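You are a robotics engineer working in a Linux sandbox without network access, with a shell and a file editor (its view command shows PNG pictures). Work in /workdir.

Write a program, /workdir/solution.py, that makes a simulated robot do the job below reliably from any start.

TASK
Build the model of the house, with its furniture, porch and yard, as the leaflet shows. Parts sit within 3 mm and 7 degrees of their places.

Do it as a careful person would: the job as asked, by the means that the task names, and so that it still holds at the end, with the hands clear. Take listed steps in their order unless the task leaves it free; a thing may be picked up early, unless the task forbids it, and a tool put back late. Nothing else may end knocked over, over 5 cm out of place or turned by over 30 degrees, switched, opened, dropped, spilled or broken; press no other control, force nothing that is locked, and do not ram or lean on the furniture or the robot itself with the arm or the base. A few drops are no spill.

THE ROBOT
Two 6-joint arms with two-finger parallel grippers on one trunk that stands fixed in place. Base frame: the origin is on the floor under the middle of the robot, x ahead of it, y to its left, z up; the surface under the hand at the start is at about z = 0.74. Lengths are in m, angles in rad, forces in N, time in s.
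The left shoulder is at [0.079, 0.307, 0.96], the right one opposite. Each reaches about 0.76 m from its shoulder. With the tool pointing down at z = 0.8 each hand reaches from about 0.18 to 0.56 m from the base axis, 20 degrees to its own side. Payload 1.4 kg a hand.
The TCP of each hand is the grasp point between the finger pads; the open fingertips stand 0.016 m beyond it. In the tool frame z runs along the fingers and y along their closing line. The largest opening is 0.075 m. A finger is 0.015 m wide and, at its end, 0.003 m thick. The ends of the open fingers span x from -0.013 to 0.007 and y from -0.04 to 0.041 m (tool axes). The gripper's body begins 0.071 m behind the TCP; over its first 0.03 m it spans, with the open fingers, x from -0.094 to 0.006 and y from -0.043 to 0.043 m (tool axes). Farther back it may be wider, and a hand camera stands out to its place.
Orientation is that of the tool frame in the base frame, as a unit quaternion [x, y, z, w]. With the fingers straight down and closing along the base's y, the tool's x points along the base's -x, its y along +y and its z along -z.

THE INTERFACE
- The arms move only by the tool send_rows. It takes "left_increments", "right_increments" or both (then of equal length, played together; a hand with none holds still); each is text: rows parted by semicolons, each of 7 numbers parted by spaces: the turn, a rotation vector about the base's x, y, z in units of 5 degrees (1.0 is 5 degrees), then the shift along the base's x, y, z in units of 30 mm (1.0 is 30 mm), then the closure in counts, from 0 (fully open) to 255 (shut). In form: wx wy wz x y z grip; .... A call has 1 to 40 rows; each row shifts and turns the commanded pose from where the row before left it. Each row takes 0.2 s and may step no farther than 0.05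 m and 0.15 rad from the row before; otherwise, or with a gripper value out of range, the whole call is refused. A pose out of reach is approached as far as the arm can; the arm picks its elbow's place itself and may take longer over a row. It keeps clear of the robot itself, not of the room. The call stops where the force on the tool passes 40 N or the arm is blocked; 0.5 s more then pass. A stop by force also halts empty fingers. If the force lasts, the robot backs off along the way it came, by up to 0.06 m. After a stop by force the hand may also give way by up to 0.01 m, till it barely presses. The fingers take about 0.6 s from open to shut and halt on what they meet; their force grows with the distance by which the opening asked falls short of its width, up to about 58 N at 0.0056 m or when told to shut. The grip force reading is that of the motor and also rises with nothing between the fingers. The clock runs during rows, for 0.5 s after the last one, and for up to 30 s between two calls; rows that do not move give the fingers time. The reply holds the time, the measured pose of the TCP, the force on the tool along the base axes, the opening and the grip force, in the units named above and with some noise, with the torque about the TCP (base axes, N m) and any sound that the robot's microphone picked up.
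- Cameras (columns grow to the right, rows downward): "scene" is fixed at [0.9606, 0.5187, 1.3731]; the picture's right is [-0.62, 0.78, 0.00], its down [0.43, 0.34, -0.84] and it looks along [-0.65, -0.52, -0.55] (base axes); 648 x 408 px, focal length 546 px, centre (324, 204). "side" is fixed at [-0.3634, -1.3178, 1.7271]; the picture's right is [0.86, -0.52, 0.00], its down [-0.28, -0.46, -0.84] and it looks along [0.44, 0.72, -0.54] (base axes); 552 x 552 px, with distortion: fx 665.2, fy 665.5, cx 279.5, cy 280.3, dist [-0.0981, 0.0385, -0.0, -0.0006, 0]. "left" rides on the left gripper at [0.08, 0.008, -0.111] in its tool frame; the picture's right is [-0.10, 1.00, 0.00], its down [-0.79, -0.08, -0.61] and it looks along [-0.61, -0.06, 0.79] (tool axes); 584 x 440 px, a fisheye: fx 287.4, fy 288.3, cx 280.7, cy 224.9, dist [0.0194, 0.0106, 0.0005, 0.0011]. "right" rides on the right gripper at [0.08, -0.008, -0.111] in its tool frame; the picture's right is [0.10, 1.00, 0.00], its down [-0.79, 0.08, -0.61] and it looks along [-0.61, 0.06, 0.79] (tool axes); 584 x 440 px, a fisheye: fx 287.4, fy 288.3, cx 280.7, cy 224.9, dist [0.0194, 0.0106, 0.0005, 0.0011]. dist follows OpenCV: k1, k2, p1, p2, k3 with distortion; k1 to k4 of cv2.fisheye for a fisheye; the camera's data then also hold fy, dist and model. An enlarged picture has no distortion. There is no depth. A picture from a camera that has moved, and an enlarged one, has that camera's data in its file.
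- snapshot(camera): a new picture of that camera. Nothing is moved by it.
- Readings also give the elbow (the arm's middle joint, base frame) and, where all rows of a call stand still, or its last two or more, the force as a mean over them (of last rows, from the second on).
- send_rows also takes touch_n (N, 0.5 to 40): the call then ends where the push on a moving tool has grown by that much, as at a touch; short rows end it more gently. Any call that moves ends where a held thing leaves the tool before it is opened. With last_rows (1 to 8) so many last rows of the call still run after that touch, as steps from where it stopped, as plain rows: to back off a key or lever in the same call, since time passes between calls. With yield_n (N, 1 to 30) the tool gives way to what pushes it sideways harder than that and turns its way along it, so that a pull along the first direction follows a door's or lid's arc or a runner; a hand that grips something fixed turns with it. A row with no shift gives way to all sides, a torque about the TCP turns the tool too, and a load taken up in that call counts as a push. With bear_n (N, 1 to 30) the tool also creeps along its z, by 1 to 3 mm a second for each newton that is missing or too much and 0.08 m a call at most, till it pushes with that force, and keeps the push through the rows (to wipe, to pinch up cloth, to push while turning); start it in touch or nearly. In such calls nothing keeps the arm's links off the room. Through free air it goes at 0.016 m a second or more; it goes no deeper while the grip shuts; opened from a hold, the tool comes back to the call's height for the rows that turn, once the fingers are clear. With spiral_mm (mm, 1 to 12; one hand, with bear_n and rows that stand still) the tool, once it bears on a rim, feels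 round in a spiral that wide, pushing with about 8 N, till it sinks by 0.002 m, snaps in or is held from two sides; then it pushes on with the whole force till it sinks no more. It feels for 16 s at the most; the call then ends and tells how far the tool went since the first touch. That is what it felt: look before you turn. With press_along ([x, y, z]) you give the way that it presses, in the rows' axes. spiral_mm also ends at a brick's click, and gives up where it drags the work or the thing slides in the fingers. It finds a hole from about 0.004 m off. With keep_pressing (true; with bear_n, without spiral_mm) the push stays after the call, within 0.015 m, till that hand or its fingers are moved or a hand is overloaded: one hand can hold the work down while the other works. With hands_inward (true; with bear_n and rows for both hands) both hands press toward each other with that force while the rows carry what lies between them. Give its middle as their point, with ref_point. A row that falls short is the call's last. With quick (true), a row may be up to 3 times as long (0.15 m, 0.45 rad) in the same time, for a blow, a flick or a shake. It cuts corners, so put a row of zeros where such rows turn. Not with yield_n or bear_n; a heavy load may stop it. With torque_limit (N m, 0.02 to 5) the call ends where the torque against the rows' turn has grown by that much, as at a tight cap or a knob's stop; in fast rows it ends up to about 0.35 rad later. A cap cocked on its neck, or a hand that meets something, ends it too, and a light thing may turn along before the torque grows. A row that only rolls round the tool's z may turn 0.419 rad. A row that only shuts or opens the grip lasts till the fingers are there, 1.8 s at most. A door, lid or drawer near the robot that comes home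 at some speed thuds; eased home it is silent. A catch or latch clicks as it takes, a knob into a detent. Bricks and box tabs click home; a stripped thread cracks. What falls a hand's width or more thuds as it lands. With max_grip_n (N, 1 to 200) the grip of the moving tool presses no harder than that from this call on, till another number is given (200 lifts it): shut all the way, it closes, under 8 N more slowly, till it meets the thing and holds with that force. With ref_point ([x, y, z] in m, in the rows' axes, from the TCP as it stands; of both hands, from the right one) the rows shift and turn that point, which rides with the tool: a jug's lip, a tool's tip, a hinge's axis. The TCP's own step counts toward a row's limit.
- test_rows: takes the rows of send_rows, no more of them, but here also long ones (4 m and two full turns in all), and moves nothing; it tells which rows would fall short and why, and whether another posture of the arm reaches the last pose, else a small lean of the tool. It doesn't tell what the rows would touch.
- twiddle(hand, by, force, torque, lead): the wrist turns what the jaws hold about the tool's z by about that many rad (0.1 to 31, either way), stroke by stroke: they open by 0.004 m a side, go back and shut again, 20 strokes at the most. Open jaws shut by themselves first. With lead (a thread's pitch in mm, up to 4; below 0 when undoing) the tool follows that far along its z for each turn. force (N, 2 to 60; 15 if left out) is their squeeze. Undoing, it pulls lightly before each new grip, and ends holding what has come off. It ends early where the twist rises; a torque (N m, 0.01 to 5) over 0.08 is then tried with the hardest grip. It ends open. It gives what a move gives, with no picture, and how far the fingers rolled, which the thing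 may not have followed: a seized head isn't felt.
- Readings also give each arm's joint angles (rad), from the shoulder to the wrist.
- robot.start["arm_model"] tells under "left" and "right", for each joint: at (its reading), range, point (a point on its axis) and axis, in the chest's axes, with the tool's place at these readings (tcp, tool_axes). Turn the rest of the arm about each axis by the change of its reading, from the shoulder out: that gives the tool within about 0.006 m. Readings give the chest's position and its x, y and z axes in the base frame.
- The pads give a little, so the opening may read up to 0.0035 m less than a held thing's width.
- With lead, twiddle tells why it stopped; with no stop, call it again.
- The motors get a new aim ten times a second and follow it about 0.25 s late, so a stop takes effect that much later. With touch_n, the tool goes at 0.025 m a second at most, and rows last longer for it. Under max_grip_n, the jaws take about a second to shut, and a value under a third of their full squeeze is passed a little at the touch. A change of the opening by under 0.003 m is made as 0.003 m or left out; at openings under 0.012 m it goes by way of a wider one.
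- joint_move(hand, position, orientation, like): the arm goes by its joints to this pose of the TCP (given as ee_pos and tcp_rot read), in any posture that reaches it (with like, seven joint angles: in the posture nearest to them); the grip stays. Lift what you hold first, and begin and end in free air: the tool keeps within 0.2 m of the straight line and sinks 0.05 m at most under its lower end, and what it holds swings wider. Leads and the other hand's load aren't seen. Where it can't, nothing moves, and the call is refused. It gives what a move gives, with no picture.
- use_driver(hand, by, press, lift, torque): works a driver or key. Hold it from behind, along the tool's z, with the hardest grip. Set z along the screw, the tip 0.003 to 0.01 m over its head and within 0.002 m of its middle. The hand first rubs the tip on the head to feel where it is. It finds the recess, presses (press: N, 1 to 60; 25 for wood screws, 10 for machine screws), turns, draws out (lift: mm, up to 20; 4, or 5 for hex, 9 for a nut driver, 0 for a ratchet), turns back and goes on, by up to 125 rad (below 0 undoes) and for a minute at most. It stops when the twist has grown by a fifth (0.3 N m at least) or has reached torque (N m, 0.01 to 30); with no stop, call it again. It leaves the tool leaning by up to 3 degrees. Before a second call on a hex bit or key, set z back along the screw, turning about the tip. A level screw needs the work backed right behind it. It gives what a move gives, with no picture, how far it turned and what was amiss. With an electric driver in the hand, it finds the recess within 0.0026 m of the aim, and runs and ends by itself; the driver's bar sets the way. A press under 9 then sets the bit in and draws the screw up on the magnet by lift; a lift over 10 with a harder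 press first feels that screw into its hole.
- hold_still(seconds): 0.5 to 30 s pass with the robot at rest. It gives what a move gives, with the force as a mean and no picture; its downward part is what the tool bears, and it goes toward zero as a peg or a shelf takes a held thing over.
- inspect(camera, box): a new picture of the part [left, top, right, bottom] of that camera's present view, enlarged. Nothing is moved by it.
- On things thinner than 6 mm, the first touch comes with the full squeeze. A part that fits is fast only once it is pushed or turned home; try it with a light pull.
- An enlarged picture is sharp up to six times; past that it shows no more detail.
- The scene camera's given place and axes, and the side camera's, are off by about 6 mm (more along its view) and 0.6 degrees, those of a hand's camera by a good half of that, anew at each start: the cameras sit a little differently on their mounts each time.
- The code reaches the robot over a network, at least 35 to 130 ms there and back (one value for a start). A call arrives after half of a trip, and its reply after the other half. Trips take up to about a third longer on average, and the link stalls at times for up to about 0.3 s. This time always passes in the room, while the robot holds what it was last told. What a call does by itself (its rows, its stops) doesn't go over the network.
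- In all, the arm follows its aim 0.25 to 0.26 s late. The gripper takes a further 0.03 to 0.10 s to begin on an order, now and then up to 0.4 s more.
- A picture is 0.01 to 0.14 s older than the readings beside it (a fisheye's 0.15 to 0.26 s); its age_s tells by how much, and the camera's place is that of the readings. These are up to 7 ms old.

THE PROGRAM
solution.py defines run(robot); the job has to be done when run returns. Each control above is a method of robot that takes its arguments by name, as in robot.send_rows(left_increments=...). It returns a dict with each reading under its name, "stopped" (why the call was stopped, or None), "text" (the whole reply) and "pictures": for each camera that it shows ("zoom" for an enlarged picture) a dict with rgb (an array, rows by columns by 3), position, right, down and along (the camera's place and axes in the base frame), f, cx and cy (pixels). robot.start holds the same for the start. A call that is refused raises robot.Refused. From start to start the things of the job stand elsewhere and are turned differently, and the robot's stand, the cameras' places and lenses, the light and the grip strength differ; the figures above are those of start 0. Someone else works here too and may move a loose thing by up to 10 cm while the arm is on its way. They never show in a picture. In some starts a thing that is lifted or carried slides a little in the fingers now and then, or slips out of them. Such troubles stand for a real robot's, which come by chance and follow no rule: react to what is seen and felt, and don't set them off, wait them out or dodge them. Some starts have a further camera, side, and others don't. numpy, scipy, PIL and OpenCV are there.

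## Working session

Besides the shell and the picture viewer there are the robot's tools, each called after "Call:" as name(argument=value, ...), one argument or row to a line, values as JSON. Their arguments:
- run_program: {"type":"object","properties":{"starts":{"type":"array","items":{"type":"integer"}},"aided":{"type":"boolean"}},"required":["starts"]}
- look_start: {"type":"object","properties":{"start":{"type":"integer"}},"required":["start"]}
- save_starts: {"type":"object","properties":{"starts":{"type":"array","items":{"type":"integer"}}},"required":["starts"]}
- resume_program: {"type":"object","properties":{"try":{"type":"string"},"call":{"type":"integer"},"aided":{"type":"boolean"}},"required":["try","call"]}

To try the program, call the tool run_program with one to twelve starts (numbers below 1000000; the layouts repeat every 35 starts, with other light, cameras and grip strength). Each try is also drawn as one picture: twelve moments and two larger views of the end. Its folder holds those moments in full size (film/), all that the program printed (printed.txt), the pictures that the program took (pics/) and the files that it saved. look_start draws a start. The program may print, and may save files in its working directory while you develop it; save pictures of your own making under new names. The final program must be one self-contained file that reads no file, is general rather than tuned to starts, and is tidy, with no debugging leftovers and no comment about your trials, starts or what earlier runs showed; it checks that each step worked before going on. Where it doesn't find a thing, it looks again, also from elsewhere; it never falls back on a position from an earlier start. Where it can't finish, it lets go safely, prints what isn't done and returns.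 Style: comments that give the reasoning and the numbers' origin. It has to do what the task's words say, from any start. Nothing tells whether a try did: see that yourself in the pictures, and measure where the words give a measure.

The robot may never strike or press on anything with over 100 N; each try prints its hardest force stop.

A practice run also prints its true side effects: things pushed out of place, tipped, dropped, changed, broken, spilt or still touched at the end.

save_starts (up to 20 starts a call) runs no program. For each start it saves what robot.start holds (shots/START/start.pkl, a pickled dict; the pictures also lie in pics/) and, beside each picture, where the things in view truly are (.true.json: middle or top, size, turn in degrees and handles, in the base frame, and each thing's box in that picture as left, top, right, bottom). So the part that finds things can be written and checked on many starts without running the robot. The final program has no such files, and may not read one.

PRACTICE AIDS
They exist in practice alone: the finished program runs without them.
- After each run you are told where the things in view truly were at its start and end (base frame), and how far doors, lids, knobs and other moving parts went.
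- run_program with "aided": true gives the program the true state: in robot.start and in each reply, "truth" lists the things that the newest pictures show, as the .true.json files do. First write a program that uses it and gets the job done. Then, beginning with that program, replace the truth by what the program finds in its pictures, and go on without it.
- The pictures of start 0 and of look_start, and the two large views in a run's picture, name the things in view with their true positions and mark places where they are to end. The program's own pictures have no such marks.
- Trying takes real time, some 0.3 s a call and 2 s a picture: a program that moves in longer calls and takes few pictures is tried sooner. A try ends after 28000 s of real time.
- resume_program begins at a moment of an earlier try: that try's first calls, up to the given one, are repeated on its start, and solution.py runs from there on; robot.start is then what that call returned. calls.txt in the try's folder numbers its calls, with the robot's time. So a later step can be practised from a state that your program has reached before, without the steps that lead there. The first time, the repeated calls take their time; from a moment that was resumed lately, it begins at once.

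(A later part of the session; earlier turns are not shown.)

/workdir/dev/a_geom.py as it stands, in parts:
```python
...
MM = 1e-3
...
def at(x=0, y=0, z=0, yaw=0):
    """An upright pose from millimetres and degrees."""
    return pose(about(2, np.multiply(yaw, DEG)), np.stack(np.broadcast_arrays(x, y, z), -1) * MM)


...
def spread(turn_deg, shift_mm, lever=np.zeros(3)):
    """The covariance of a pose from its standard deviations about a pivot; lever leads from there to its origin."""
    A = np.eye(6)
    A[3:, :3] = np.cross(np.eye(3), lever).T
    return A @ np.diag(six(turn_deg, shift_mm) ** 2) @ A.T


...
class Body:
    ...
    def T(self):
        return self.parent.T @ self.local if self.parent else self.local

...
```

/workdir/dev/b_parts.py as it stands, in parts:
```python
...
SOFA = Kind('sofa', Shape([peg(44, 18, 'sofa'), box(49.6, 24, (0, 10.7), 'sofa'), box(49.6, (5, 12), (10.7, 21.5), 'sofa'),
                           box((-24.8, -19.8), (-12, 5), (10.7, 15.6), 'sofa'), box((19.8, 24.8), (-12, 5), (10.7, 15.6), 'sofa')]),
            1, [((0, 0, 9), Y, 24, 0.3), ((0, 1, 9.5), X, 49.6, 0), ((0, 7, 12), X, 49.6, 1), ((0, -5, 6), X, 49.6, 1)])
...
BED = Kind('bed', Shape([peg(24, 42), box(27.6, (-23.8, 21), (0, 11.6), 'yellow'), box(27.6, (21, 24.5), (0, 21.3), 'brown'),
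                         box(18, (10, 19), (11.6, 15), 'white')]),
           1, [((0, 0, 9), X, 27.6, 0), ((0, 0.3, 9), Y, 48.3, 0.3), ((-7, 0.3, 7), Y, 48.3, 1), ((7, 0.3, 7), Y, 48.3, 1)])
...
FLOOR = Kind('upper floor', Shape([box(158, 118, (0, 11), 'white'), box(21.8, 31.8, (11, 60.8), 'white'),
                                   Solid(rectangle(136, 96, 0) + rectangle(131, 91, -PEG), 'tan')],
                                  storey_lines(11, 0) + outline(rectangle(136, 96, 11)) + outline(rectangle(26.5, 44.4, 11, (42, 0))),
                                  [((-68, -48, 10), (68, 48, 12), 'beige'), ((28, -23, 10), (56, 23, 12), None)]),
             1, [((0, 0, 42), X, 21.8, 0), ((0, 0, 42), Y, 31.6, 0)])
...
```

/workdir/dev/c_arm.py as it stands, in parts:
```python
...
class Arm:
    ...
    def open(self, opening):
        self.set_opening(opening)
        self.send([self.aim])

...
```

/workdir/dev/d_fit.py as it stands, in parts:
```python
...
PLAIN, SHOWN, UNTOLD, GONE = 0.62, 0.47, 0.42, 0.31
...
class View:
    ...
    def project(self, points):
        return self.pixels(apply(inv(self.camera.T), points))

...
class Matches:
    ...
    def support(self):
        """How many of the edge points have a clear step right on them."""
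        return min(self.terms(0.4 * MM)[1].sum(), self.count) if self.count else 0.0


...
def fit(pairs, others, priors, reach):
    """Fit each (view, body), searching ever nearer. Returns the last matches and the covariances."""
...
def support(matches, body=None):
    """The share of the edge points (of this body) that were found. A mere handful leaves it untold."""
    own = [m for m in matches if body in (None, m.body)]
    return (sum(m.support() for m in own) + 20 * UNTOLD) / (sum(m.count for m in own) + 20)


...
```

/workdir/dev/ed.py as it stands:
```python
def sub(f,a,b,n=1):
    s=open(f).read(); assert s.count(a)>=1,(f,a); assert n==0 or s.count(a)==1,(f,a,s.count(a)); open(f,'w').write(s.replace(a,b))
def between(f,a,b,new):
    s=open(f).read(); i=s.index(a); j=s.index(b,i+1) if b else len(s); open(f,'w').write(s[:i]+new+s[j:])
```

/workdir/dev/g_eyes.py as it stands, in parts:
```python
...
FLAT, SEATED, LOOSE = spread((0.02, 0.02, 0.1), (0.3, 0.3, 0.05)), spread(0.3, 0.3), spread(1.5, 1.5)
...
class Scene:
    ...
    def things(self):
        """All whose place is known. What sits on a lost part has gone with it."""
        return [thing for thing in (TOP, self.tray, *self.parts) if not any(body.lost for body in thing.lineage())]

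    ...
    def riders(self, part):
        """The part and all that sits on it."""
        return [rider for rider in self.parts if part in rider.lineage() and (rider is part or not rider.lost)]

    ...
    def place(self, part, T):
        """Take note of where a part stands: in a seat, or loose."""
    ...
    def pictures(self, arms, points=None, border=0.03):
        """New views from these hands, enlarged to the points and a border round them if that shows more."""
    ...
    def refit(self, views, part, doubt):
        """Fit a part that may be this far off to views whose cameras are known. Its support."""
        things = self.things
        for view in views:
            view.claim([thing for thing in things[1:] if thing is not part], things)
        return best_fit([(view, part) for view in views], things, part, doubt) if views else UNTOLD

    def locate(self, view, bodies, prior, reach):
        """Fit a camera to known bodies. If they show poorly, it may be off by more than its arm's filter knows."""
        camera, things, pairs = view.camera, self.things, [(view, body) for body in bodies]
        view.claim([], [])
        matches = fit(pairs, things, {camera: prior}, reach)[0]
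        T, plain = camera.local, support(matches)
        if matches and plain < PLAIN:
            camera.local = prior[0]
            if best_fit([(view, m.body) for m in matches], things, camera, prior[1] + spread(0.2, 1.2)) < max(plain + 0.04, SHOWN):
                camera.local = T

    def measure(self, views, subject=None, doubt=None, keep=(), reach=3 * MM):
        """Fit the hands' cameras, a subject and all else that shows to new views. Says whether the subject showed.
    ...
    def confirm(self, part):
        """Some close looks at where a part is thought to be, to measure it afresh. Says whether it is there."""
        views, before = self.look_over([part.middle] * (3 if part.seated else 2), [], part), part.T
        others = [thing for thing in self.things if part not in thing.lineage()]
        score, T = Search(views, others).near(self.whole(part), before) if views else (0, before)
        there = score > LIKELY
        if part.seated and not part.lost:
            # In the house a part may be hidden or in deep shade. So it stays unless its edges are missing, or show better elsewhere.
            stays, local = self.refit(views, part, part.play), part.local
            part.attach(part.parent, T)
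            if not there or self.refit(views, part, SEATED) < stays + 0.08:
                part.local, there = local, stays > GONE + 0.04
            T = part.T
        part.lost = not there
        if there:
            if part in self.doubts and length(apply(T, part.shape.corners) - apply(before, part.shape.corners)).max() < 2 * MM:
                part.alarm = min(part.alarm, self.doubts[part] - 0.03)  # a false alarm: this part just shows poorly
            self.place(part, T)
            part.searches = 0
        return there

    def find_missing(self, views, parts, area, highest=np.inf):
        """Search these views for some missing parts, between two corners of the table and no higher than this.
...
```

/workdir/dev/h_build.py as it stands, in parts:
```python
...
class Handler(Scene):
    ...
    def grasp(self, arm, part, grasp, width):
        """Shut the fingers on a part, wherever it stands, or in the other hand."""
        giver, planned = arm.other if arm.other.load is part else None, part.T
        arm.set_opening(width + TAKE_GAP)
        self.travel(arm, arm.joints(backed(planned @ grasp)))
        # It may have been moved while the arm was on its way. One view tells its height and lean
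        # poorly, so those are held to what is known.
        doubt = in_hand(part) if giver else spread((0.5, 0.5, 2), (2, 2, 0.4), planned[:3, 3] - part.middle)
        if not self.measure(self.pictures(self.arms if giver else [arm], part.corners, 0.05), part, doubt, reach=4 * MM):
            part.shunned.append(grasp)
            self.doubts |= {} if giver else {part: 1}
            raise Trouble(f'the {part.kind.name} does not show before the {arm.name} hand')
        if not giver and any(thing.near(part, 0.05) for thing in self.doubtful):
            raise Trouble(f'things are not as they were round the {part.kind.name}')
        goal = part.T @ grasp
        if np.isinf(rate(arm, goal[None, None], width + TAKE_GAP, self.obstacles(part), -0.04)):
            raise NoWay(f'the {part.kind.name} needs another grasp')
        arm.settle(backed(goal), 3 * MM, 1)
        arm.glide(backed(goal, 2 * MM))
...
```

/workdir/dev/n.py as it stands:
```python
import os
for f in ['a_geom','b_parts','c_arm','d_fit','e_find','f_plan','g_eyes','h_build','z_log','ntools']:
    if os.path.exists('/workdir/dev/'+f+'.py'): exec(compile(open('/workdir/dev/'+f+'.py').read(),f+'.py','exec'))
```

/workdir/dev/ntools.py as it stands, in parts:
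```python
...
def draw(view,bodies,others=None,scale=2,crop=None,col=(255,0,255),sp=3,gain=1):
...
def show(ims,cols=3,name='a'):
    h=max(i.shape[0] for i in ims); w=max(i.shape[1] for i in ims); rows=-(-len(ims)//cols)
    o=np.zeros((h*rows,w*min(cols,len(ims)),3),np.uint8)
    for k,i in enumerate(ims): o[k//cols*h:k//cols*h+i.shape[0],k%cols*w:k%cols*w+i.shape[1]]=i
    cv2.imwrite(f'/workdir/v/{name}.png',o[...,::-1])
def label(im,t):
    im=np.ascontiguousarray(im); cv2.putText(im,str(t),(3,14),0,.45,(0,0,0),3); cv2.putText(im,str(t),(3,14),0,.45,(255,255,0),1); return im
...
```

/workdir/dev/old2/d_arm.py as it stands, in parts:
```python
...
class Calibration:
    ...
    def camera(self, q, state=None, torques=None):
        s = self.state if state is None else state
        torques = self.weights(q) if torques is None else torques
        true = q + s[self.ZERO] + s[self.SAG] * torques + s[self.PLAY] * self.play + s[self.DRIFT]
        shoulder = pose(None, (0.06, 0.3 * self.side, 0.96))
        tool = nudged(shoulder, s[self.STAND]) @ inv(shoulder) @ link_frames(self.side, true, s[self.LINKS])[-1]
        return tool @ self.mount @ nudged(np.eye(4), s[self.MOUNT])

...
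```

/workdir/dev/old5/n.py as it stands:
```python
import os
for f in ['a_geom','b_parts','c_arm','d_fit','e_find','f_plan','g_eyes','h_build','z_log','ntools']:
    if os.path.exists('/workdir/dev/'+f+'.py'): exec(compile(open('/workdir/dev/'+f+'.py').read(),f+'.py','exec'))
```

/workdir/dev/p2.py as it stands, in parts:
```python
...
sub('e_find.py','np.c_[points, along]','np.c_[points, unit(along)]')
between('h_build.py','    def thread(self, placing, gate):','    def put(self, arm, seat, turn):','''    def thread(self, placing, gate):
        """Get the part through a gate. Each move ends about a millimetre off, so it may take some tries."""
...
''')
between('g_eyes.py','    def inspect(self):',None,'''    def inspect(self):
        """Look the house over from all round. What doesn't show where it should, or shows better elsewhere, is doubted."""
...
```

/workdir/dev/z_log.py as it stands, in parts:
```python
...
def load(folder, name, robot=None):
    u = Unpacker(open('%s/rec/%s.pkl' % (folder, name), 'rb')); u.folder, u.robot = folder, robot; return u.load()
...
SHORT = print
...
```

View /workdir/v/a.png

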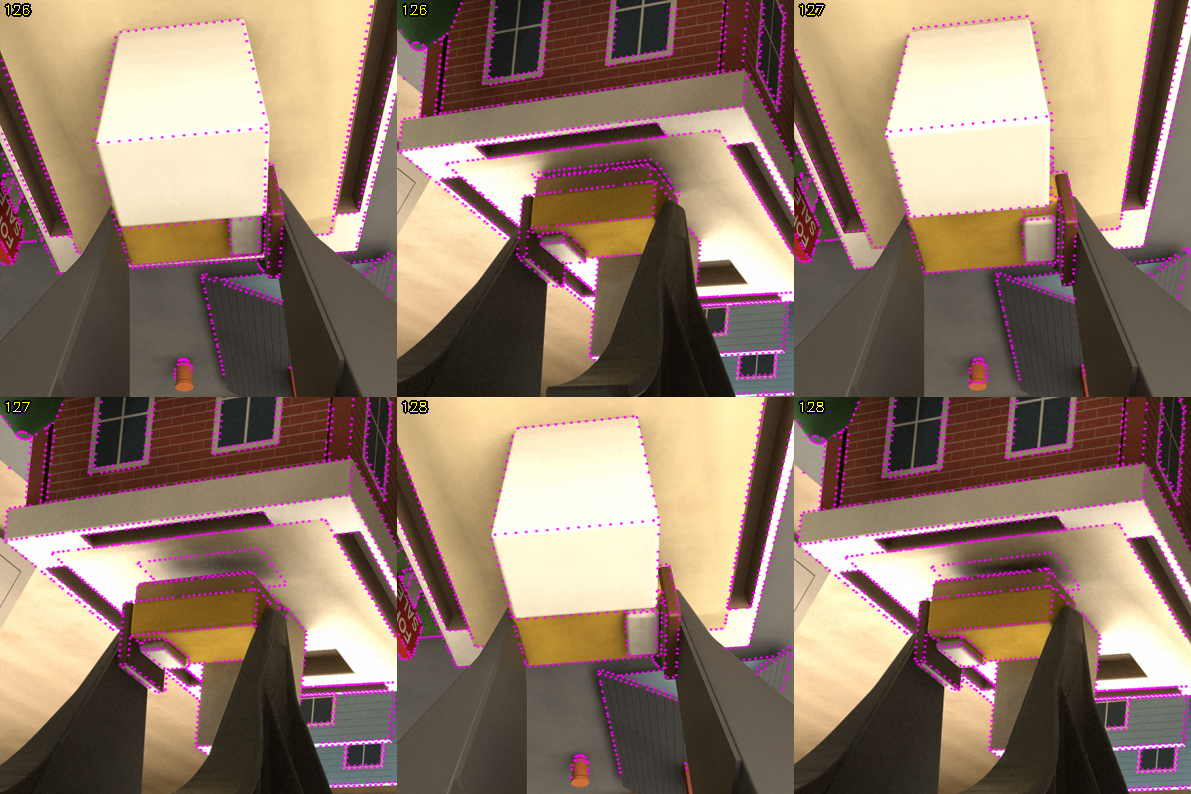

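```bash
cd /workdir/dev && for s in 0 11 5 13 4 2; do echo $s; grep -h "upper floor\|upper_flo" ../runs/025_start$s/log.txt | grep "find \|near\|confirm\|TAKE" | cut -c1-150; done; sed -n 1,214p e_find.py
```

```text
0
  find upper floor 1 700 0.64 (231.2 -316.1 756.5 yaw -89.5 lean 0.2) 8.6s
 confirm upper_flo (231.2 -316.1 756.5 yaw -89.5 lean 0.2)
  near upper floor 0.35 (229.8 -316.2 755.3 yaw -89.7 lean 0.8) [-0.4  0.5 -0.1 -1.4 -0.1 -1.1] 0.7s
 confirm upper_flo (229.8 -316.2 755.3 yaw -89.7 lean 0.8)
  near upper floor 0.49 (218.0 -288.1 756.6 yaw 89.6 lean 0.2) [  0.7   0.9 179.2 -11.9  28.1   1.2] 0.5s
 TAKE c507 right upper_flo (218.0 -288.1 756.6 yaw 89.6 lean 0.2) width 31.6 lean 10 [ 0.  0. 42.]
11
  find upper floor 1 700 0.67 (268.7 -352.0 756.0 yaw -90.7 lean 0.2) 9.0s
 confirm upper_flo (268.7 -352.0 756.0 yaw -90.7 lean 0.2)
  near upper floor 0.51 (268.5 -351.6 756.1 yaw 89.2 lean 0.1) [ -0.2  -0.4 179.9  -0.2   0.4   0.1] 0.6s
 TAKE c551 right upper_flo (268.5 -351.6 756.1 yaw 89.2 lean 0.1) width 31.6 lean 10 [ 0.  0. 42.]
5
  find upper floor 1 700 0.63 (276.7 -357.2 756.4 yaw -89.6 lean 0.0) 8.6s
 confirm upper_flo (276.7 -357.2 756.4 yaw -89.6 lean 0.0)
  near upper floor 0.61 (277.0 -356.9 756.3 yaw -89.5 lean 0.4) [-0.2 -0.4  0.1  0.3  0.3 -0.1] 0.8s
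 TAKE c555 right upper_flo (277.0 -356.9 756.3 yaw -89.5 lean 0.4) width 21.8 lean 10 [ 0. -0. 42.]
13
  find upper floor 1 700 0.68 (262.1 -350.0 756.6 yaw -90.1 lean 0.4) 9.3s
 confirm upper_flo (262.1 -350.0 756.6 yaw -90.1 lean 0.4)
  near upper floor 0.70 (262.1 -349.8 756.7 yaw -90.3 lean 0.3) [ 0.3  0.1 -0.2  0.   0.3  0.1] 0.5s
 TAKE c508 right upper_flo (262.1 -349.8 756.7 yaw -90.3 lean 0.3) width 21.8 lean 10 [ 0. -0. 42.]
 confirm upper_flo (400.8 -99.3 833.9 yaw -90.1 lean 0.1)
  near upper floor 0.43 (400.7 -99.6 833.7 yaw -90.2 lean 0.1) [ 0.1 -0.2 -0.  -0.1 -0.1 -0.2] 3.8s
4
  find upper floor 1 700 0.57 (236.5 -352.8 756.4 yaw -90.6 lean 0.3) 7.1s
 confirm upper_flo (236.5 -352.8 756.4 yaw -90.6 lean 0.3)
  near upper floor 0.53 (236.5 -352.8 756.5 yaw -90.6 lean 0.3) [-0.4 -0.   0.  -0.  -0.   0.1] 0.5s
 TAKE c516 right upper_flo (236.5 -352.8 756.5 yaw -90.6 lean 0.3) width 21.8 lean 0 [ 0.  0. 42.]
 confirm upper_flo (374.3 -87.9 833.2 yaw -97.0 lean 0.1)
  near upper floor 0.42 (373.7 -86.9 833.3 yaw -96.8 lean 0.2) [ 0.2 -0.   0.4 -0.4  0.4  0.1] 1.1s
 confirm upper_flo (374.2 -87.4 833.5 yaw -97.2 lean 0.2)
  near upper floor 0.42 (374.4 -87.5 833.7 yaw -97.0 lean 0.4) [ 0.1 -0.2  0.3 -0.   0.2  0.3] 1.8s
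2
  find upper floor 1 700 0.72 (235.4 -292.3 756.7 yaw -90.5 lean 0.3) 8.8s
 confirm upper_flo (235.4 -292.3 756.7 yaw -90.5 lean 0.3)
  near upper floor 0.54 (235.3 -292.1 756.6 yaw -90.3 lean 0.2) [-0.3 -0.1  0.2 -0.1  0.1 -0.1] 0.5s
 TAKE c618 right upper_flo (235.3 -292.1 756.6 yaw -90.3 lean 0.2) width 31.6 lean 10 [-0.  0. 42.]


# ----------------------------------------------------------------------------------------------
# Finding: many poses of a shape are scored against all pictures at once, and the best are bred on.
# ----------------------------------------------------------------------------------------------

# The paints as the cameras show them in middling light.
COLOURS = {'beige': (206, 183, 141), 'blue': (90, 100, 104), 'brick': (106, 58, 43), 'brown': (78, 50, 31),
           'chimney': (128, 64, 49), 'green': (103, 128, 68), 'grey': (85, 81, 76), 'leaf': (59, 81, 47),
           'orange': (200, 115, 60), 'red': (172, 85, 70), 'rug': (66, 38, 28), 'slate': (95, 91, 90),
           'sofa': (105, 81, 52), 'tan': (105, 80, 55), 'trunk': (55, 43, 26), 'white': (178, 162, 138),
           'yellow': (158, 122, 42)}
# Directions all round, about 14 degrees apart.
LOOKS = (about(2, np.arange(200) * 2.39996) @ about(1, np.arccos(np.linspace(0.995, -0.995, 200))))[:, :, 2]
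SAMPLES = 48
FAN = np.cos((np.arange(8)[:, None] - np.arange(0, 8, 2)) * np.pi / 8) ** 2  # how much each edge direction has of four others
# The scores from which a find is worth a closer look, is believed after one, and needs none.
FOUND, LIKELY, SURE = 0.19, 0.28, 0.36


def tone(rgb):
    """Hue and brightness, in units of how much light and shade change them."""
    r, g, b = np.moveaxis(np.log(np.asarray(rgb, np.float32) + 10), -1, 0)
    return np.stack([(r - g) / 0.15, (b - g) / 0.18, (r + g + b) / 3 / 0.55], -1)


@functools.cache
def appearance(shape, look):
    """What shows of a shape from one direction: rows of edge point, its direction, face point, its tone."""
    eye = shape.middle + LOOKS[look] * max(0.25, 2 * shape.radius)
    points, along = shape.seen_edges(eye, shape.radius / 16)
    rays = unit(RANDOM.uniform(shape.low, shape.high, (400, 3)) - eye)
    reach = shape.cast(eye, rays)
    faces = eye + rays[np.isfinite(reach)] * reach[np.isfinite(reach), None]
    faces = [(*point, *tone(COLOURS[name])) for point, name in zip(faces, shape.colours(faces)) if name] or [(np.nan,) * 6]
    return np.c_[np.resize(RANDOM.permutation(np.c_[points, unit(along)]), (SAMPLES, 6)), np.resize(faces, (SAMPLES, 6))].astype(np.float32)


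def edge_maps(view):
    """For each pixel, how far it is (in thirds of a pixel) to an edge of each of eight directions."""
    gain = 8 / np.sqrt((view.image.mean(2, keepdims=True) + 40) / 160)
    dx, dy = (cv2.Sobel(view.image, cv2.CV_32F, *order, scale=1 / 8) * gain for order in ((1, 0), (0, 1)))
    floor = max(16, 2.5 * np.median(np.hypot(dx, dy).max(2)))  # well above this camera's grain
    edges = cv2.Canny(dx.astype(np.int16), dy.astype(np.int16), floor, 1.7 * floor, L2gradient=True) > 0
    slant = np.arctan2(2 * (dx * dy).sum(2), (dx * dx - dy * dy).sum(2)) / 2 + np.pi / 2
    maps = [cv2.distanceTransform(np.uint8(~edges | (np.abs(np.sin(slant - k * np.pi / 8)) > 0.33)), cv2.DIST_L2, 3)
            for k in range(8)]
    return np.minimum(3 * np.stack(maps, -1), 255).astype(np.uint8)


class Search:
    """Some pictures, and the bodies that are known to stand in them."""
    STEP = 4  # pixels between the rays that tell what the known bodies hide

    def __init__(self, views, known):
        self.views, self.known = views, list(known)
        self.edges, self.tones = [edge_maps(view) for view in views], [tone(view.image) for view in views]
        grids = [np.stack(np.meshgrid(*(np.arange(0, n, self.STEP) + 1.5 for n in view.size)), -1) for view in views]
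        self.rays = [view.rays(grid).reshape(-1, 3) for view, grid in zip(views, grids)]
        self.depths = [view.depth(rays, known).reshape(grid.shape[:2]) for view, rays, grid in zip(views, self.rays, grids)]
        for view in views:
            view.claim(known, known)

    def add(self, body):
        self.known.append(body)
        for view, rays, depth in zip(self.views, self.rays, self.depths):
            np.minimum(depth, body.cast(view.eye, rays).reshape(depth.shape), out=depth)
            view.claim([body], self.known, anew=False)

    def prospects(self, shape, middles):
        """By view and by place: the pixel of a shape's middle, the pixels to a metre there, and whether it shows."""
        for view, depth in zip(self.views, self.depths):
            sight = apply(inv(view.camera.T), middles)
            pixels, density = view.pixels(sight), view.f[0] / length(sight)
            u, v = (pixels + 0.5).clip(0, view.size - 1).astype(int).T
            clear = view.inside(pixels) & (depth[v // self.STEP, u // self.STEP] > length(sight))
            near = view.inside(pixels, -0.7 * shape.radius * density) & (sight[:, 2] > 0)
            yield u, v, density, clear * 0.5 + near * 0.5

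    def score(self, shape, poses, blur, rough=False):
        """How well the shape shows at each pose, from 0 to 1, with edges allowed to be off by blur.

        A rough score makes do with a quarter of the samples, in each pose's three best views.
        """
        total, weight = np.zeros(len(poses)), np.zeros(len(poses))
        samples = SAMPLES // 4 if rough else SAMPLES
        _, _, densities, shown = np.stack(list(self.prospects(shape, apply(poses, shape.middle))), 1)
        ranks = np.argsort(np.argsort(-densities * shown, 0), 0)
        used = (shown > 0) & (ranks < (3 if rough else 8))
        for view, edges, tones, depth, density, some in zip(self.views, self.edges, self.tones, self.depths, densities, used):
            for chunk in np.array_split(np.flatnonzero(some), some.sum() // 2000 + 1) if some.any() else ():
                M = (inv(view.camera.T) @ poses[chunk]).astype(np.float32)
                looks, which = np.unique((-apply(M, shape.middle)[:, None] @ M[:, :3, :3] @ LOOKS.T)[:, 0].argmax(1), return_inverse=True)
                rows = np.array([appearance(shape, look)[:samples] for look in looks])[which]

                def lookup(points):
                    pixels = np.nan_to_num(view.pixels(points), nan=-9)
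                    u, v = np.moveaxis((pixels + 0.5).clip(0, view.size - 1).astype(int), -1, 0)
                    return pixels, u, v, view.inside(pixels) & (depth[v // self.STEP, u // self.STEP] > length(points) - 8 * MM)

                points = apply(M, rows[..., :3])
                pixels, u, v, seen = lookup(points)
                k = direction(view.pixels(points + 1e-3 * rows[..., 3:6] @ M[:, :3, :3].swapaxes(1, 2)) - pixels)
                width = 3 * np.maximum(blur * density[chunk], 1.2)[:, None]
                along, across = (np.exp(-0.5 * (edges[v, u, (k + n) % 8] / width) ** 2) for n in (0, 4))
                # In clutter there are edges of every direction; those across count against.
                telling = seen * np.where(view.claimed(pixels, k), 0.2, 1)
                hits = (along - 0.4 * along * across) * telling * (telling > 0.5)
                line = hits.sum(1) / (telling.sum(1) + 1)
                # Long lines of other things fit a shape's edges of one direction only; so its worst direction counts, too.
                worst = (((hits[:, None] @ FAN[k])[:, 0] + line[:, None]) / ((telling[:, None] @ FAN[k])[:, 0] + 1)).min(1)
                line = np.sqrt(line * worst)
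                _, u, v, lit = lookup(apply(M, rows[:, :samples // 2, 6:9]))
                alike = np.nan_to_num(np.exp(-0.5 * length(tones[v, u] - rows[:, :samples // 2, 9:]) ** 2))
                paint = ((alike * lit).sum(1) + 0.5) / (lit.sum(1) + 1)
                # A picture counts as far as it shows the shape whole and large.
                share = seen.mean(1) * np.minimum(shape.radius * density[chunk] / 30, 1)
                total[chunk] += share * line * (0.25 + 0.75 * paint)
                weight[chunk] += share
        return total / (weight + 0.15)

    def likely(self, shape, places):
        """The places, raised onto what is under them; first those with the shape's colours and edges all round."""
        places = np.c_[places[:, :2], self.ground(places)]
        paints = tone([COLOURS[solid.colour] for solid in shape.solids if solid.colour])
        sums = np.zeros((3, len(places)))
        prospects = self.prospects(shape, places + Z * 0.6 * (shape.high - shape.low).min())
        for edges, tones, (u, v, density, shown) in zip(self.edges, self.tones, prospects):
            radius = shape.radius * density
            weight = (shown == 1) * np.minimum(radius / 30, 1) ** 2
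            sums += (weight, weight * np.exp(-0.5 * length(tones[v, u][:, None] - paints).min(1) ** 2),
                     weight * np.exp(-0.5 * (edges[v, u] / (3 * 0.6 * radius[:, None])) ** 2).mean(1))
        return places[np.argsort(-sums[1] * sums[2] / (sums[0] + 0.15) ** 2)]

    def ground(self, points):
        """The height of the known bodies under these points."""
        sky = np.r_[points.mean(0)[:2], 100]
        rays = unit(points - sky)
        return 100 + rays[:, 2] * cast(self.known, sky, rays)

    def seeds(self, kind, rests, places):
        """The poses of a kind resting in these ways at these places, turned all round."""
        step = min(1.3 * grid_step(kind.shape) / kind.shape.radius, 30 * DEG)
        poses = []
        for rest in rests:
            full = 2 * np.pi / (len(kind.turns) if abs(rest[2, 2]) > 0.99 else 1)
            turns = about(2, np.linspace(0, full, int(np.ceil(full / step)), endpoint=False))
            poses.append((pose(turns[:, None], places) @ rest).reshape(-1, 4, 4))
        return np.concatenate(poses)

    def breed(self, shape, seeds, scatter, blur, keep=4):
        """The best few distinct poses near the seeds. scatter is how far off a seed may be."""
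        if len(seeds) > 3000:
            seeds = seeds[np.argsort(-self.score(shape, seeds, blur, rough=True))[:max(1000, len(seeds) // 40)]]
        poses = distinct(shape, seeds[np.argsort(-self.score(shape, seeds, blur))], 2 * blur, 12 * keep)
        centring = pose(p=shape.middle)
        for narrowing, count in ((0.8, 8), (0.6, 5), (0.45, 3), (0.3, 2), (0.2, 1)):
            changes = RANDOM.normal(size=(len(poses), 32, 6)) * scatter * narrowing
            changes[:, 0] = 0
            changes[:, :12, [0, 1, 5]] = 0  # most things stand level on what is under them
            children = nudged(poses[:, None] @ centring, changes) @ inv(centring)
            scores = self.score(shape, children.reshape(-1, 4, 4), blur * narrowing).reshape(len(poses), -1)
            poses = children[np.arange(len(poses)), scores.argmax(1)][np.argsort(-scores.max(1))]
            poses = distinct(shape, poses, blur, count * keep)
        return poses

    def sound(self, shape, poses):
        """1 for a pose that rests on the known bodies; less if it hangs in the air or sticks in them."""
        inside = (gaps(apply(poses, shape.core), 0, self.known) < -0.5 * MM).mean(1)
        resting = gaps(apply(poses, shape.skin(6 * MM)), 0, self.known).min(1) < 4 * MM
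        return np.clip(1.25 - 4 * inside, 0, 1) * np.where(resting, 1, 0.6)

    def polish(self, shape, poses, covariance, reach):
        """Fit each of these poses; the best score and pose."""
        results = []
        for T in poses:
            body = Body(shape, T)
            fit([(view, body) for view in self.views], self.known, {body: (T, covariance)}, reach)
            results.append(body.T)
        scores = self.score(shape, np.array(results), 0.7 * MM) * self.sound(shape, np.array(results))
        return scores.max(), results[scores.argmax()]

    def best(self, shape, seeds, scatter, blur):
        return self.polish(shape, self.breed(shape, seeds, scatter, blur), np.diag(scatter ** 2), 0.7 * blur)

    def find(self, kind, rests, places):
        """The best score and pose of a part that lies loose at one of these places."""
        step = grid_step(kind.shape)
        tilt = min(8, 0.25 / kind.shape.radius)  # what a step of the mat's height does to a part of this size
        scatter = six((tilt, tilt, min(12, 0.6 * step / kind.shape.radius / DEG)), (0.6 * step / MM, 0.6 * step / MM, 3))
        return self.best(kind.shape, self.seeds(kind, rests, places), scatter, 0.6 * step)

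    def near(self, kind, T):
        """The best score and pose of a part that stands about at T, but may lean or face the other way."""
        shape = kind.shape
        scatter = six(min(10, 0.4 / shape.radius), 4)
        ways = [T] + [T @ at(yaw=180)] * (len(kind.turns) == 1)
        poses = [self.breed(shape, scattered(way, np.diag((1.5 * scatter) ** 2), 1500), scatter, 3 * MM) for way in ways]
        return self.polish(shape, [T, *np.concatenate(poses)], np.diag(scatter ** 2), 2.5 * MM)


def lattice(xs, ys, yaws):
    x, y, yaw = (v.ravel() for v in np.meshgrid(xs, ys, yaws))
    return at(x, y, 0, yaw)


def grid_step(shape):
    return max(5 * MM, shape.radius / 12)


def grid(shape, low, high):
    """Places over a rectangle of the table, as close as a search for this shape needs them."""
    x, y = np.meshgrid(*(np.arange(a, b, grid_step(shape)) for a, b in zip(low[:2], high[:2])))
    return np.c_[x.ravel(), y.ravel(), np.full(x.size, TABLE_TOP)]
```

```bash
cd /workdir/dev && cat > a8.py <<'E'
exec(open('n.py').read())
import re
for R in sys.argv[1:]:
  F=glob.glob('/workdir/runs/%s'%R)[0]; L=open(F+'/log.txt').read().split('\n')
  for kind,nm in ((FLOOR,'upper_flo'),(BED,'bed'),(SOFA,'sofa')):
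    out=[]
    for i,l in enumerate(L):
        if l.startswith(' confirm '+nm) or l.startswith(' TAKE') and ' '+nm in l:
            ms=[]
            for l2 in L[i+1:]:
                if l2.startswith(('  near','STEP','   glide')): break
                ms+=re.findall(r'^  m(\d+) ',l2)
            row=[]
            for n in ms:
                sc,a=load(F,'m%03d'%int(n)); part=next(p for p in sc.parts if p.kind is kind)
                if part.local is None: continue
                for v in a[0]: sc.locate(v,[t for t in sc.things[1:] if t is not part],(v.camera.local,spread(.3,1)),3*MM)
                sc.refit(a[0],part,spread(1,2)); T=part.local; e=[]
                for way in (T,T@at(yaw=180)):
                    part.local=way; m=fit([(v,part) for v in a[0]],sc.things,{part:(way,LOOSE)},2*MM)[0]; e.append(sum(x.support()-UNTOLD*x.count for x in m))
                row.append('%.0f/%.0f'%(e[0]-e[1],e[0]))
            out.append(l.split()[0][0]+re.search(r'yaw (\S+)',l)[1]+': '+' '.join(row))
    SHORT(R,nm,' | '.join(out[:7]))
E
export OMP_NUM_THREADS=1; python3 a8.py 025_start0 025_start11 025_start5 025_start2 | grep -v locate
```

```text
025_start0 upper_flo c-89.5: 21/163 2/34 | c-89.7: 10/28 13/9 | T89.6: -16/146
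025_start0 bed c99.5: 50/61 51/62 | T99.8: 57/59
025_start0 sofa c176.7: 53/48 71/44 | T177.0: 55/53
025_start11 upper_flo c-90.7: 21/79 28/197 | T89.2: -17/146
025_start11 bed c95.7: 46/44 64/66 | T96.0: 46/51 | T98.4: 43/47
025_start11 sofa c32.8: 46/27 50/62 | T33.4: 34/39
025_start5 upper_flo c-89.6: 18/150 26/192 | T-89.5: 25/178
025_start5 bed c-24.3: 35/37 53/52 | T-25.3: 47/44 | T-80.2: 49/43
025_start5 sofa c-159.1: 39/30 40/22 | T-158.6: 30/16
025_start2 upper_flo c-90.5: 20/162 28/129 | T-90.3: 14/162
025_start2 bed c160.3: 49/57 60/53 | T160.5: 51/57
025_start2 sofa c-40.0: 56/54 59/50 | T-40.1: 42/48 | T142.6: 36/31
```

```bash
cd /workdir/dev && cat > p4.py <<'E'
from ed import *
sub('g_eyes.py','''    def locate(self, view''','''    def face_about(self, views, part):
        """Turn a part that has a front round, if it shows better so; says whether. What is alike both ways cancels out."""
        if len(part.kind.turns) > 1 or part is self.base or len(self.riders(part)) > 1:
            return False
        T, results = part.local, []
        for part.local in (T, T @ at(yaw=180)):
            matches = fit([(view, part) for view in views], self.things, {part: (part.local, LOOSE)}, 2 * MM)[0]
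            results.append((sum(m.support() - UNTOLD * m.count for m in matches), part.local))
        turned = results[1][0] > results[0][0] + 3
        part.local = results[1][1] if turned else T
        return turned

    def locate(self, view''')
sub('g_eyes.py','''            self.place(part, T)
            part.searches = 0
''','''            self.place(part, T)
            if self.face_about(views, part):
                self.place(part, part.T)
            part.searches = 0
''')
sub('h_build.py','''        if not self.measure(self.pictures(self.arms if giver else [arm], part.corners, 0.05), part, doubt, reach=4 * MM):
            part.shunned.append(grasp)
''','''        views = self.pictures(self.arms if giver else [arm], part.corners, 0.05)
        if not self.measure(views, part, doubt, reach=4 * MM) or not giver and self.face_about(views, part):
            part.shunned.append(grasp)
''')
E
python3 p4.py; export OMP_NUM_THREADS=1; ./lg 025_start20 0 140 "sofa|TROUBLE|shut|rel|confirm" | cut -c1-170;  ./lg 025_start4 0 112 "sofa|TROUBLE" | cut -c1-170
```

```text
 find_missing 1 roof upper_flo porch_roo tree table bed sofa chimney_p
  find sofa 1 700 0.31 (475.8 437.6 742.3 yaw -130.0 lean 15.8) 5.6s
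 confirm sofa (475.8 437.6 742.3 yaw -130.0 lean 15.8)
  near sofa 0.37 (476.1 434.7 751.4 yaw 61.3 lean 2.0) [20.2 -14.4 -166.5 0.3 -2.9 9.1] 1.1s
 confirm table (222.7 337.2 756.7 yaw 89.1 lean 0.3)
 confirm roof (425.2 -304.1 756.0 yaw 89.9 lean 0.2)
 confirm upper_flo (239.5 -298.3 756.1 yaw -90.2 lean 0.3)
 confirm porch_roo (347.3 439.1 740.4 yaw 53.2 lean 1.9)
 confirm tree (320.1 -412.0 756.9 yaw 17.7 lean 0.4)
 confirm bed (489.5 301.3 757.5 yaw -94.7 lean 2.3)
 confirm chimney_p (335.5 -356.1 755.6 yaw -38.4 lean 1.3)
 TAKE c102 left sofa (476.1 434.7 751.4 yaw 61.3 lean 2.0) width 24.0 lean 2 [0 0 9]
  m38 c104 p[46] FAILED 1.9s sofa 0.33/141 | cam[0 0.1 0 0.1 0.4 -0.5] sofa[0.2 -0.4 -1.2 0.3 0.1 0.2]
TROUBLE c104 step 1 the sofa does not show before the left hand
 confirm sofa (476.1 434.7 751.4 yaw 61.3 lean 2.0)
  near sofa 0.29 (476.1 430.3 747.2 yaw 50.3 lean 33.9) [20.4 28.5 -11.5 0.1 -4.4 -4.3] 0.5s
 TAKE c108 left sofa (476.1 430.3 747.2 yaw 50.3 lean 33.9) width 49.6 lean 4 [0 7 12]
  m41 c111 p[49] FAILED 0.4s sofa 0.42/135 | cam[0 0.1 0 -0.1 0.1 -0.7] sofa[-0.2 -0.5 -0.6 4.2 2.5 -0.2]
TROUBLE c111 step 1 the sofa does not show before the left hand
 confirm sofa (476.1 430.3 747.2 yaw 50.3 lean 33.9)
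  near sofa 0.30 (475.5 434.7 741.8 yaw -129.9 lean 15.8) [62.8 -32.9 161.4 -0.6 4.4 -5.4] 0.5s
 TAKE c115 left sofa (475.5 434.7 741.8 yaw -129.9 lean 15.8) width 49.6 lean 10 [0 7 12]
  m44 c117 p[52] FAILED 0.6s sofa 0.36/193 | cam[-0.1 0 -0.1 0 0.5 -1.5] sofa[0.1 0 -5.4 -1.7 -0.9 0.7]
TROUBLE c117 step 1 the sofa does not show before the left hand
 confirm sofa (475.5 434.7 741.8 yaw -129.9 lean 15.8)
  near sofa 0.34 (472.2 438.3 746.6 yaw 58.4 lean 45.6) [-70.9 40 -145.4 -3.3 3.6 4.8] 0.5s
 TAKE c121 left sofa (472.2 438.3 746.6 yaw 58.4 lean 45.6) width 49.6 lean 5 [0 1 10]
  m47 c124 p[55] ok 0.5s sofa 0.49/148 | cam[0 -0.1 0 -0.1 -0.2 0.3] sofa[0.8 1.1 -7.2 2.7 1 0 ]
   shut 50.0 33.9 [0.1 0.1 0.2 -1.5 -0.7 0.4]
 PUT c130 left sofa SPOT (280.5 -101.8 778.5 yaw -16.1 lean 0.0) lean 50
  m48 c138 p[56, 57] ok 0.8s lawn_base 0.76/463 sofa 0.50/495 | cam[-0.1 0.2 0 0.6 -0.7 -0.7] cam[0 -0.1 0.1 -0.3 0.2 -0.3] sofa[1.6 23.8 0.4 4.3 -0.2 -5.3]
     rel [23.4 0.3 -1.5 1 6.2 17.4]
TROUBLE c138 step 1 the sofa sits askew in the fingers
TROUBLE c138 step 1 no grasp brings the sofa to its place
TROUBLE c138 step 1 no grasp brings the sofa to its place
TROUBLE c138 step 1 no grasp brings the sofa to its place
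TROUBLE c138 step 1 no grasp brings the sofa to its place
TROUBLE c138 step 1 no grasp brings the sofa to its place
TROUBLE c138 step 1 no grasp brings the sofa to its place
TROUBLE c138 step 1 no grasp brings the sofa to its place
TROUBLE c138 step 1 no grasp brings the sofa to its place
TROUBLE c138 step 1 no grasp brings the sofa to its place
TROUBLE c138 step 1 no grasp brings the sofa to its place
TROUBLE c138 step 1 no grasp brings the sofa to its place
TROUBLE c138 step 1 no grasp brings the sofa to its place
TROUBLE c138 step 1 no grasp brings the sofa to its place
 find_missing 1 roof upper_flo porch_roo table bed sofa chimney_p
  find sofa 1 700 0.39 (530.8 400.3 747.9 yaw -100.9 lean 3.4) 3.2s
 confirm sofa (530.8 400.3 747.9 yaw -100.9 lean 3.4)
  near sofa 0.49 (532.4 400.2 748.2 yaw -100.0 lean 1.6) [2.5 -1.3 0.9 1.6 -0.1 0.3] 1.6s
 TAKE c103 left sofa (532.4 400.2 748.2 yaw -100.0 lean 1.6) width 49.6 lean 8 [0 1 10]
  m36 c105 p[46] FAILED 0.5s sofa 0.47/210 | cam[0 0.1 0 -0.1 0.3 -0.5] sofa[-0.1 -0.1 0 -0.3 -0.2 0.3]
TROUBLE c105 step 1 the sofa does not show before the left hand
 confirm sofa (532.4 400.2 748.2 yaw -100.0 lean 1.6)
  near sofa 0.50 (531.9 400.1 748.3 yaw -100.6 lean 2.3) [-1.7 0.6 -0.5 -0.5 -0.1 0.1] 0.4s
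 TAKE c109 left sofa (531.9 400.1 748.3 yaw -100.6 lean 2.3) width 49.6 lean 8 [0 7 12]
  m39 c111 p[49] ok 0.3s sofa 0.47/211 | cam[0 0.1 0 -0.4 0.2 -0.1] sofa[0.5 -0.2 0.1 0.2 -0.3 0 ]
```

```bash
cd /workdir/dev && export OMP_NUM_THREADS=1; ./lg 025_start19 0 260 "sofa|TROUBLE|shut" | cut -c1-150; cat > a9.py <<'E'
exec(open('n.py').read())
ims=[]
for spec in sys.argv[2:]:
    R,n=spec.split(':'); F=glob.glob('/workdir/runs/%s'%R)[0]; sc,a=load(F,'m%03d'%int(n)); part=next(p for p in sc.parts if p.kind.name.startswith(sys.argv[1]))
    for v in a[0]:
        p=v.project(part.corners); c=(p.min(0)+p.max(0))/2; h=(p.max(0)-p.min(0)).max()*.75; s=300/(2*h); crop=[c[0]-h,c[1]-h,c[0]+h,c[1]+h]
        ims.append(label(draw(v,[part],sc.things,scale=s,crop=crop,gain=1.4,sp=8),spec[4:]))
show(ims,5)
E
python3 a9.py sofa 025_start20:36 025_start20:37 025_start20:38 025_start20:39 025_start20:40 025_start20:47 025_start20:48 025_start4:36 025_start4:37
```

```text
 find_missing 1 roof upper_flo porch_roo tree table bed sofa
  find sofa 1 700 0.29 (499.6 430.4 741.4 yaw 172.5 lean 11.5) 1.8s
 confirm sofa (499.6 430.4 741.4 yaw 172.5 lean 11.5)
  near sofa 0.31 (500.1 430.8 740.0 yaw 172.7 lean 9.3) [-2.1 1.6 0.2 0.5 0.4 -1.4] 0.5s
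  m28 c89 p[38] ok 0.6s lawn_base 0.42/0 sofa 0.32/149 | cam[0 0 0 -0.4 -0.2 0.7]
  m29 c91 p[39] ok 0.6s lawn_base 0.42/0 sofa 0.36/120 | cam[0 0 -0.2 -0.2 -0.9 -0.2]
 TAKE c106 left sofa (500.1 430.8 740.0 yaw 172.7 lean 9.3) width 49.6 lean 2 [0 1 10]
  m36 c108 p[46] FAILED 0.3s sofa 0.39/119 | cam[0 -0.2 0 -0.1 -0.2 1.2] sofa[-0.2 0.2 0.7 -1.7 1.5 -0.3]
TROUBLE c108 step 1 the sofa does not show before the left hand
 confirm sofa (500.1 430.8 740.0 yaw 172.7 lean 9.3)
  near sofa 0.34 (498.0 424.7 746.5 yaw -8.2 lean 20.8) [6.1 17.4 178.1 -2 -6.1 6.5] 0.4s
 TAKE c112 left sofa (498.0 424.7 746.5 yaw -8.2 lean 20.8) width 49.6 lean 1 [0 7 12]
  m39 c114 p[49] FAILED 0.6s sofa 0.42/201 | cam[0 -0.1 0 -0.3 -0.2 2.1] sofa[1.8 -0.4 0.7 1.5 6.8 -0.8]
TROUBLE c114 step 1 the sofa does not show before the left hand
 confirm sofa (498.0 424.7 746.5 yaw -8.2 lean 20.8)
  near sofa 0.51 (498.1 424.9 750.9 yaw -7.0 lean 75.4) [-54.1 7.4 2.2 0 0.2 4.4] 0.5s
 TAKE c118 left sofa (498.1 424.9 750.9 yaw -7.0 lean 75.4) width 49.6 lean 25 [0 -5 6]
  m42 c121 p[52] FAILED 0.4s sofa 0.36/215 | cam[0.3 -0.1 0.1 -0.5 -0.3 2.1] sofa[-1.2 -0.2 -0.6 0.9 -1.5 -0.4]
TROUBLE c121 step 1 the sofa does not show before the left hand
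 confirm sofa (498.1 424.9 750.9 yaw -7.0 lean 75.4)
  near sofa 0.53 (498.3 422.4 750.9 yaw 171.8 lean 91.6) [23.6 175.9 20.1 0.2 -2.6 0 ] 0.9s
   shut 29.5 35.2 [0 0 -0.2 0.1 0.1 0.3]
TROUBLE c147 step 1 no grasp brings the sofa to its place
 confirm sofa (498.3 422.4 750.9 yaw 171.8 lean 91.6)
  near sofa 0.58 (498.3 422.7 751.4 yaw 172.2 lean 91.5) [0.1 -0.1 0.4 0 0.4 0.6] 1.1s
TROUBLE c153 step 1 no grasp brings the sofa to its place
 confirm sofa (498.3 422.7 751.4 yaw 172.2 lean 91.5)
  near sofa 0.59 (498.3 422.7 751.3 yaw -7.5 lean 90.5) [-23.8 -178.1 3.2 0 0 -0.1] 0.6s
 TAKE c157 left sofa (498.3 422.7 751.3 yaw -7.5 lean 90.5) width 49.6 lean 29 [0 -5 6]
  m53 c159 p[66] ok 0.6s sofa 0.53/206 | cam[0 0.1 0 -0.2 0 -0.5] sofa[-0.7 -0.1 0.1 -0.2 -0.3 0.2]
   shut 49.7 33.3 [0 0.2 -0.3 0.8 0.2 -1.3]
 TAKE c166 right sofa (329.9 127.9 930.8 yaw -156.9 lean 64.5) width 24.0 lean 67 [0 0 9]
  m54 c170 p[67, 68] ok 0.9s lawn_base 0.74/390 sofa 0.51/365 | cam[0 -0.3 0 0.1 0 1.2] cam[0.2 -0.2 0 1.8 2 -1.3] sofa[-0.2 3.4 0.4 0 0.2 0.2]
   shut 23.8 31.6 [-0.4 -0.2 0 0 0.5 -1.2]
 PUT c177 right sofa seat (386.5 -73.5 771.1 yaw 175.1 lean 0.0) lean 10
  m55 c182 p[69, 70] ok 0.7s lawn_base 0.77/957 sofa 0.48/306 | cam[0 -0.2 0.1 0.4 0.2 0.3] cam[0.1 0 0 -1.3 -1.1 0.2] sofa[0 0.2 -0.1 -1.9 0 0.8]
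  m56 c185 p[71, 72] ok 0.8s lawn_base 0.78/833 sofa 0.49/437 | cam[0 0 0 0 0.1 -0.1] cam[0 0 0 0 -0.4 0.2] sofa[-0.3 -0.1 0.2 0.2 0.3 -0.5]
  m57 c190 p[73, 74] FAILED 0.9s lawn_base 0.77/791 sofa 0.46/364 | cam[0 0 0 0 0.1 0 ] cam[0 0 0 -0.1 -0.4 0.1] sofa[-0.1 -0.3 0 -0.1 0.2 -0.2]
TROUBLE c191 step 1 the sofa does not show in the right hand
 PUT c191 right sofa seat (387.0 -73.0 771.1 yaw 175.1 lean 0.0) lean 10
  m58 c195 p[75, 76] ok 0.8s lawn_base 0.77/949 sofa 0.48/308 | cam[0 0 -0.1 -0.1 -0.4 -0.1] cam[-0.1 0 0 -0.5 -0.1 -0.4] sofa[0.1 0 -0.2 -0.3 0 0.6]
  m59 c198 p[77, 78] ok 1.2s lawn_base 0.78/825 sofa 0.48/440 | cam[0 0 0 0 0 0.1] cam[0.1 -0.1 0.1 0.2 0 0.2] sofa[-0.2 -0.1 0.2 0.2 0.2 -0.6]
  m60 c204 p[79, 80] FAILED 0.8s lawn_base 0.78/752 sofa 0.43/350 | cam[0 0 0 0.1 0 0.2] cam[0 0.1 0 -0.5 0 -0.2] sofa[-0.1 0.2 -0.4 0.2 0.4 0.4]
TROUBLE c205 step 1 the sofa does not show in the right hand
 PUT c205 right sofa seat (387.1 -72.7 771.1 yaw 175.1 lean 0.0) lean 10
  m61 c209 p[81, 82] ok 0.7s lawn_base 0.77/954 sofa 0.47/313 | cam[0 0 0 0 0.2 0 ] cam[0 0.1 0 -0.3 -0.2 -0.1] sofa[0.2 0 -0.2 -0.3 0 0.6]
  m62 c212 p[83, 84] ok 0.8s lawn_base 0.78/827 sofa 0.49/441 | cam[0 0 0 -0.1 0.2 0 ] cam[0.1 0 0 0.2 -0.2 0.2] sofa[-0.1 0 0.3 0.3 0.1 -0.5]
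  m63 c217 p[85, 86] FAILED 0.8s lawn_base 0.78/744 sofa 0.45/357 | cam[0 0 0 0.1 0 0.2] cam[0 0 0.1 -0.2 0.3 0 ] sofa[-0.2 0.5 -0.4 0.2 0.4 0.4]
TROUBLE c218 step 1 the sofa does not show in the right hand
 PUT c218 right sofa seat (387.0 -72.8 771.1 yaw 175.1 lean 0.0) lean 10
  m64 c222 p[87, 88] ok 0.8s lawn_base 0.77/954 sofa 0.47/308 | cam[0.1 -0.1 0 0.3 0.1 0.2] cam[0 0 0.1 -0.4 0.1 0.1] sofa[0 -0.2 -0.2 -0.3 0.1 0.4]
  m65 c225 p[89, 90] ok 0.7s lawn_base 0.78/831 sofa 0.51/310 | cam[0 0 0 0 0.1 0 ] cam[0 0 0 0 -0.1 -0.1] sofa[-0.2 0.3 0.3 0.3 0.3 -0.4]
  m66 c231 p[91, 92] ok 1.7s lawn_base 0.78/822 sofa 0.48/436 | cam[0 0 0 0 0.1 0 ] cam[0 0 0 -0.1 -0.2 0 ] sofa[-0.5 -0.1 0.1 -0.1 0.3 0.2]
  m67 c235 p[93, 94] ok 0.8s lawn_base 0.78/804 sofa 0.49/438 | cam[0 0 0 0 0.1 0 ] cam[0 0 0 0 -0.1 -0.2] sofa[-0.2 0 0 0 0.2 -0.1]
  m68 c240 p[95, 96] ok 0.8s lawn_base 0.78/826 sofa 0.48/439 | cam[0 0 0 0 0.1 0 ] cam[0 0 0.1 -0.2 -0.1 0.2] sofa[-0.2 -0.3 0.1 0 0.2 0 ]
  m69 c244 p[97, 98] FAILED 1.3s lawn_base 0.78/746 sofa 0.46/339 | cam[0 0 0 0.1 0 0.2] cam[0 0 0 -0.2 0 -0.1] sofa[-0.4 0 -0.1 0.1 0.5 0.3]
TROUBLE c245 step 1 the sofa does not show in the right hand
 PUT c245 right sofa seat (387.0 -72.7 771.0 yaw 175.1 lean 0.0) lean 10
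  m70 c249 p[99, 100] FAILED 0.9s lawn_base 0.77/960 sofa 0.46/311 | cam[0 -0.1 0.1 0.2 0.3 0.2] cam[0 0 0 -0.2 -0.1 0.1] sofa[0.2 0.1 -0.3 -0.3 0 0.5
TROUBLE c249 step 1 the sofa does not show in the right hand
 PUT c249 right sofa seat (387.0 -72.7 771.0 yaw 175.1 lean 0.0) lean 10
  m71 c253 p[101, 102] ok 0.7s lawn_base 0.77/961 sofa 0.48/305 | cam[0.1 0 0.1 -0.1 0.3 -0.2] cam[0 0 0 0.1 -0.1 0 ] sofa[-0.4 0.2 -0.2 -0.2 0.2 0.3]
  m72 c256 p[103, 104] ok 0.7s lawn_base 0.78/836 sofa 0.51/312 | cam[0 0 0 0 0 0] cam[0 0 0 -0.1 0 -0.1] sofa[-0.4 -0.1 0.2 0.2 0.3 -0.3]Traceback (most recent call last):
  File "/workdir/dev/a9.py", line 7, in <module>
    ims.append(label(draw(v,[part],sc.things,scale=s,crop=crop,gain=1.4,sp=8),spec[4:]))
                     ~~~~^^^^^^^^^^^^^^^^^^^^^^^^^^^^^^^^^^^^^^^^^^^^^^^^^^^^
  File "ntools.py", line 4, in draw
    im=cv2.resize(view.rgb,None,fx=scale,fy=scale,interpolation=cv2.INTER_CUBIC if scale>=1 else cv2.INTER_AREA)
cv2.error: OpenCV(4.12.0) /io/opencv/modules/imgproc/src/resize.cpp:4214: error: (-215:Assertion failed) !dsize.empty() in function 'resize'
```

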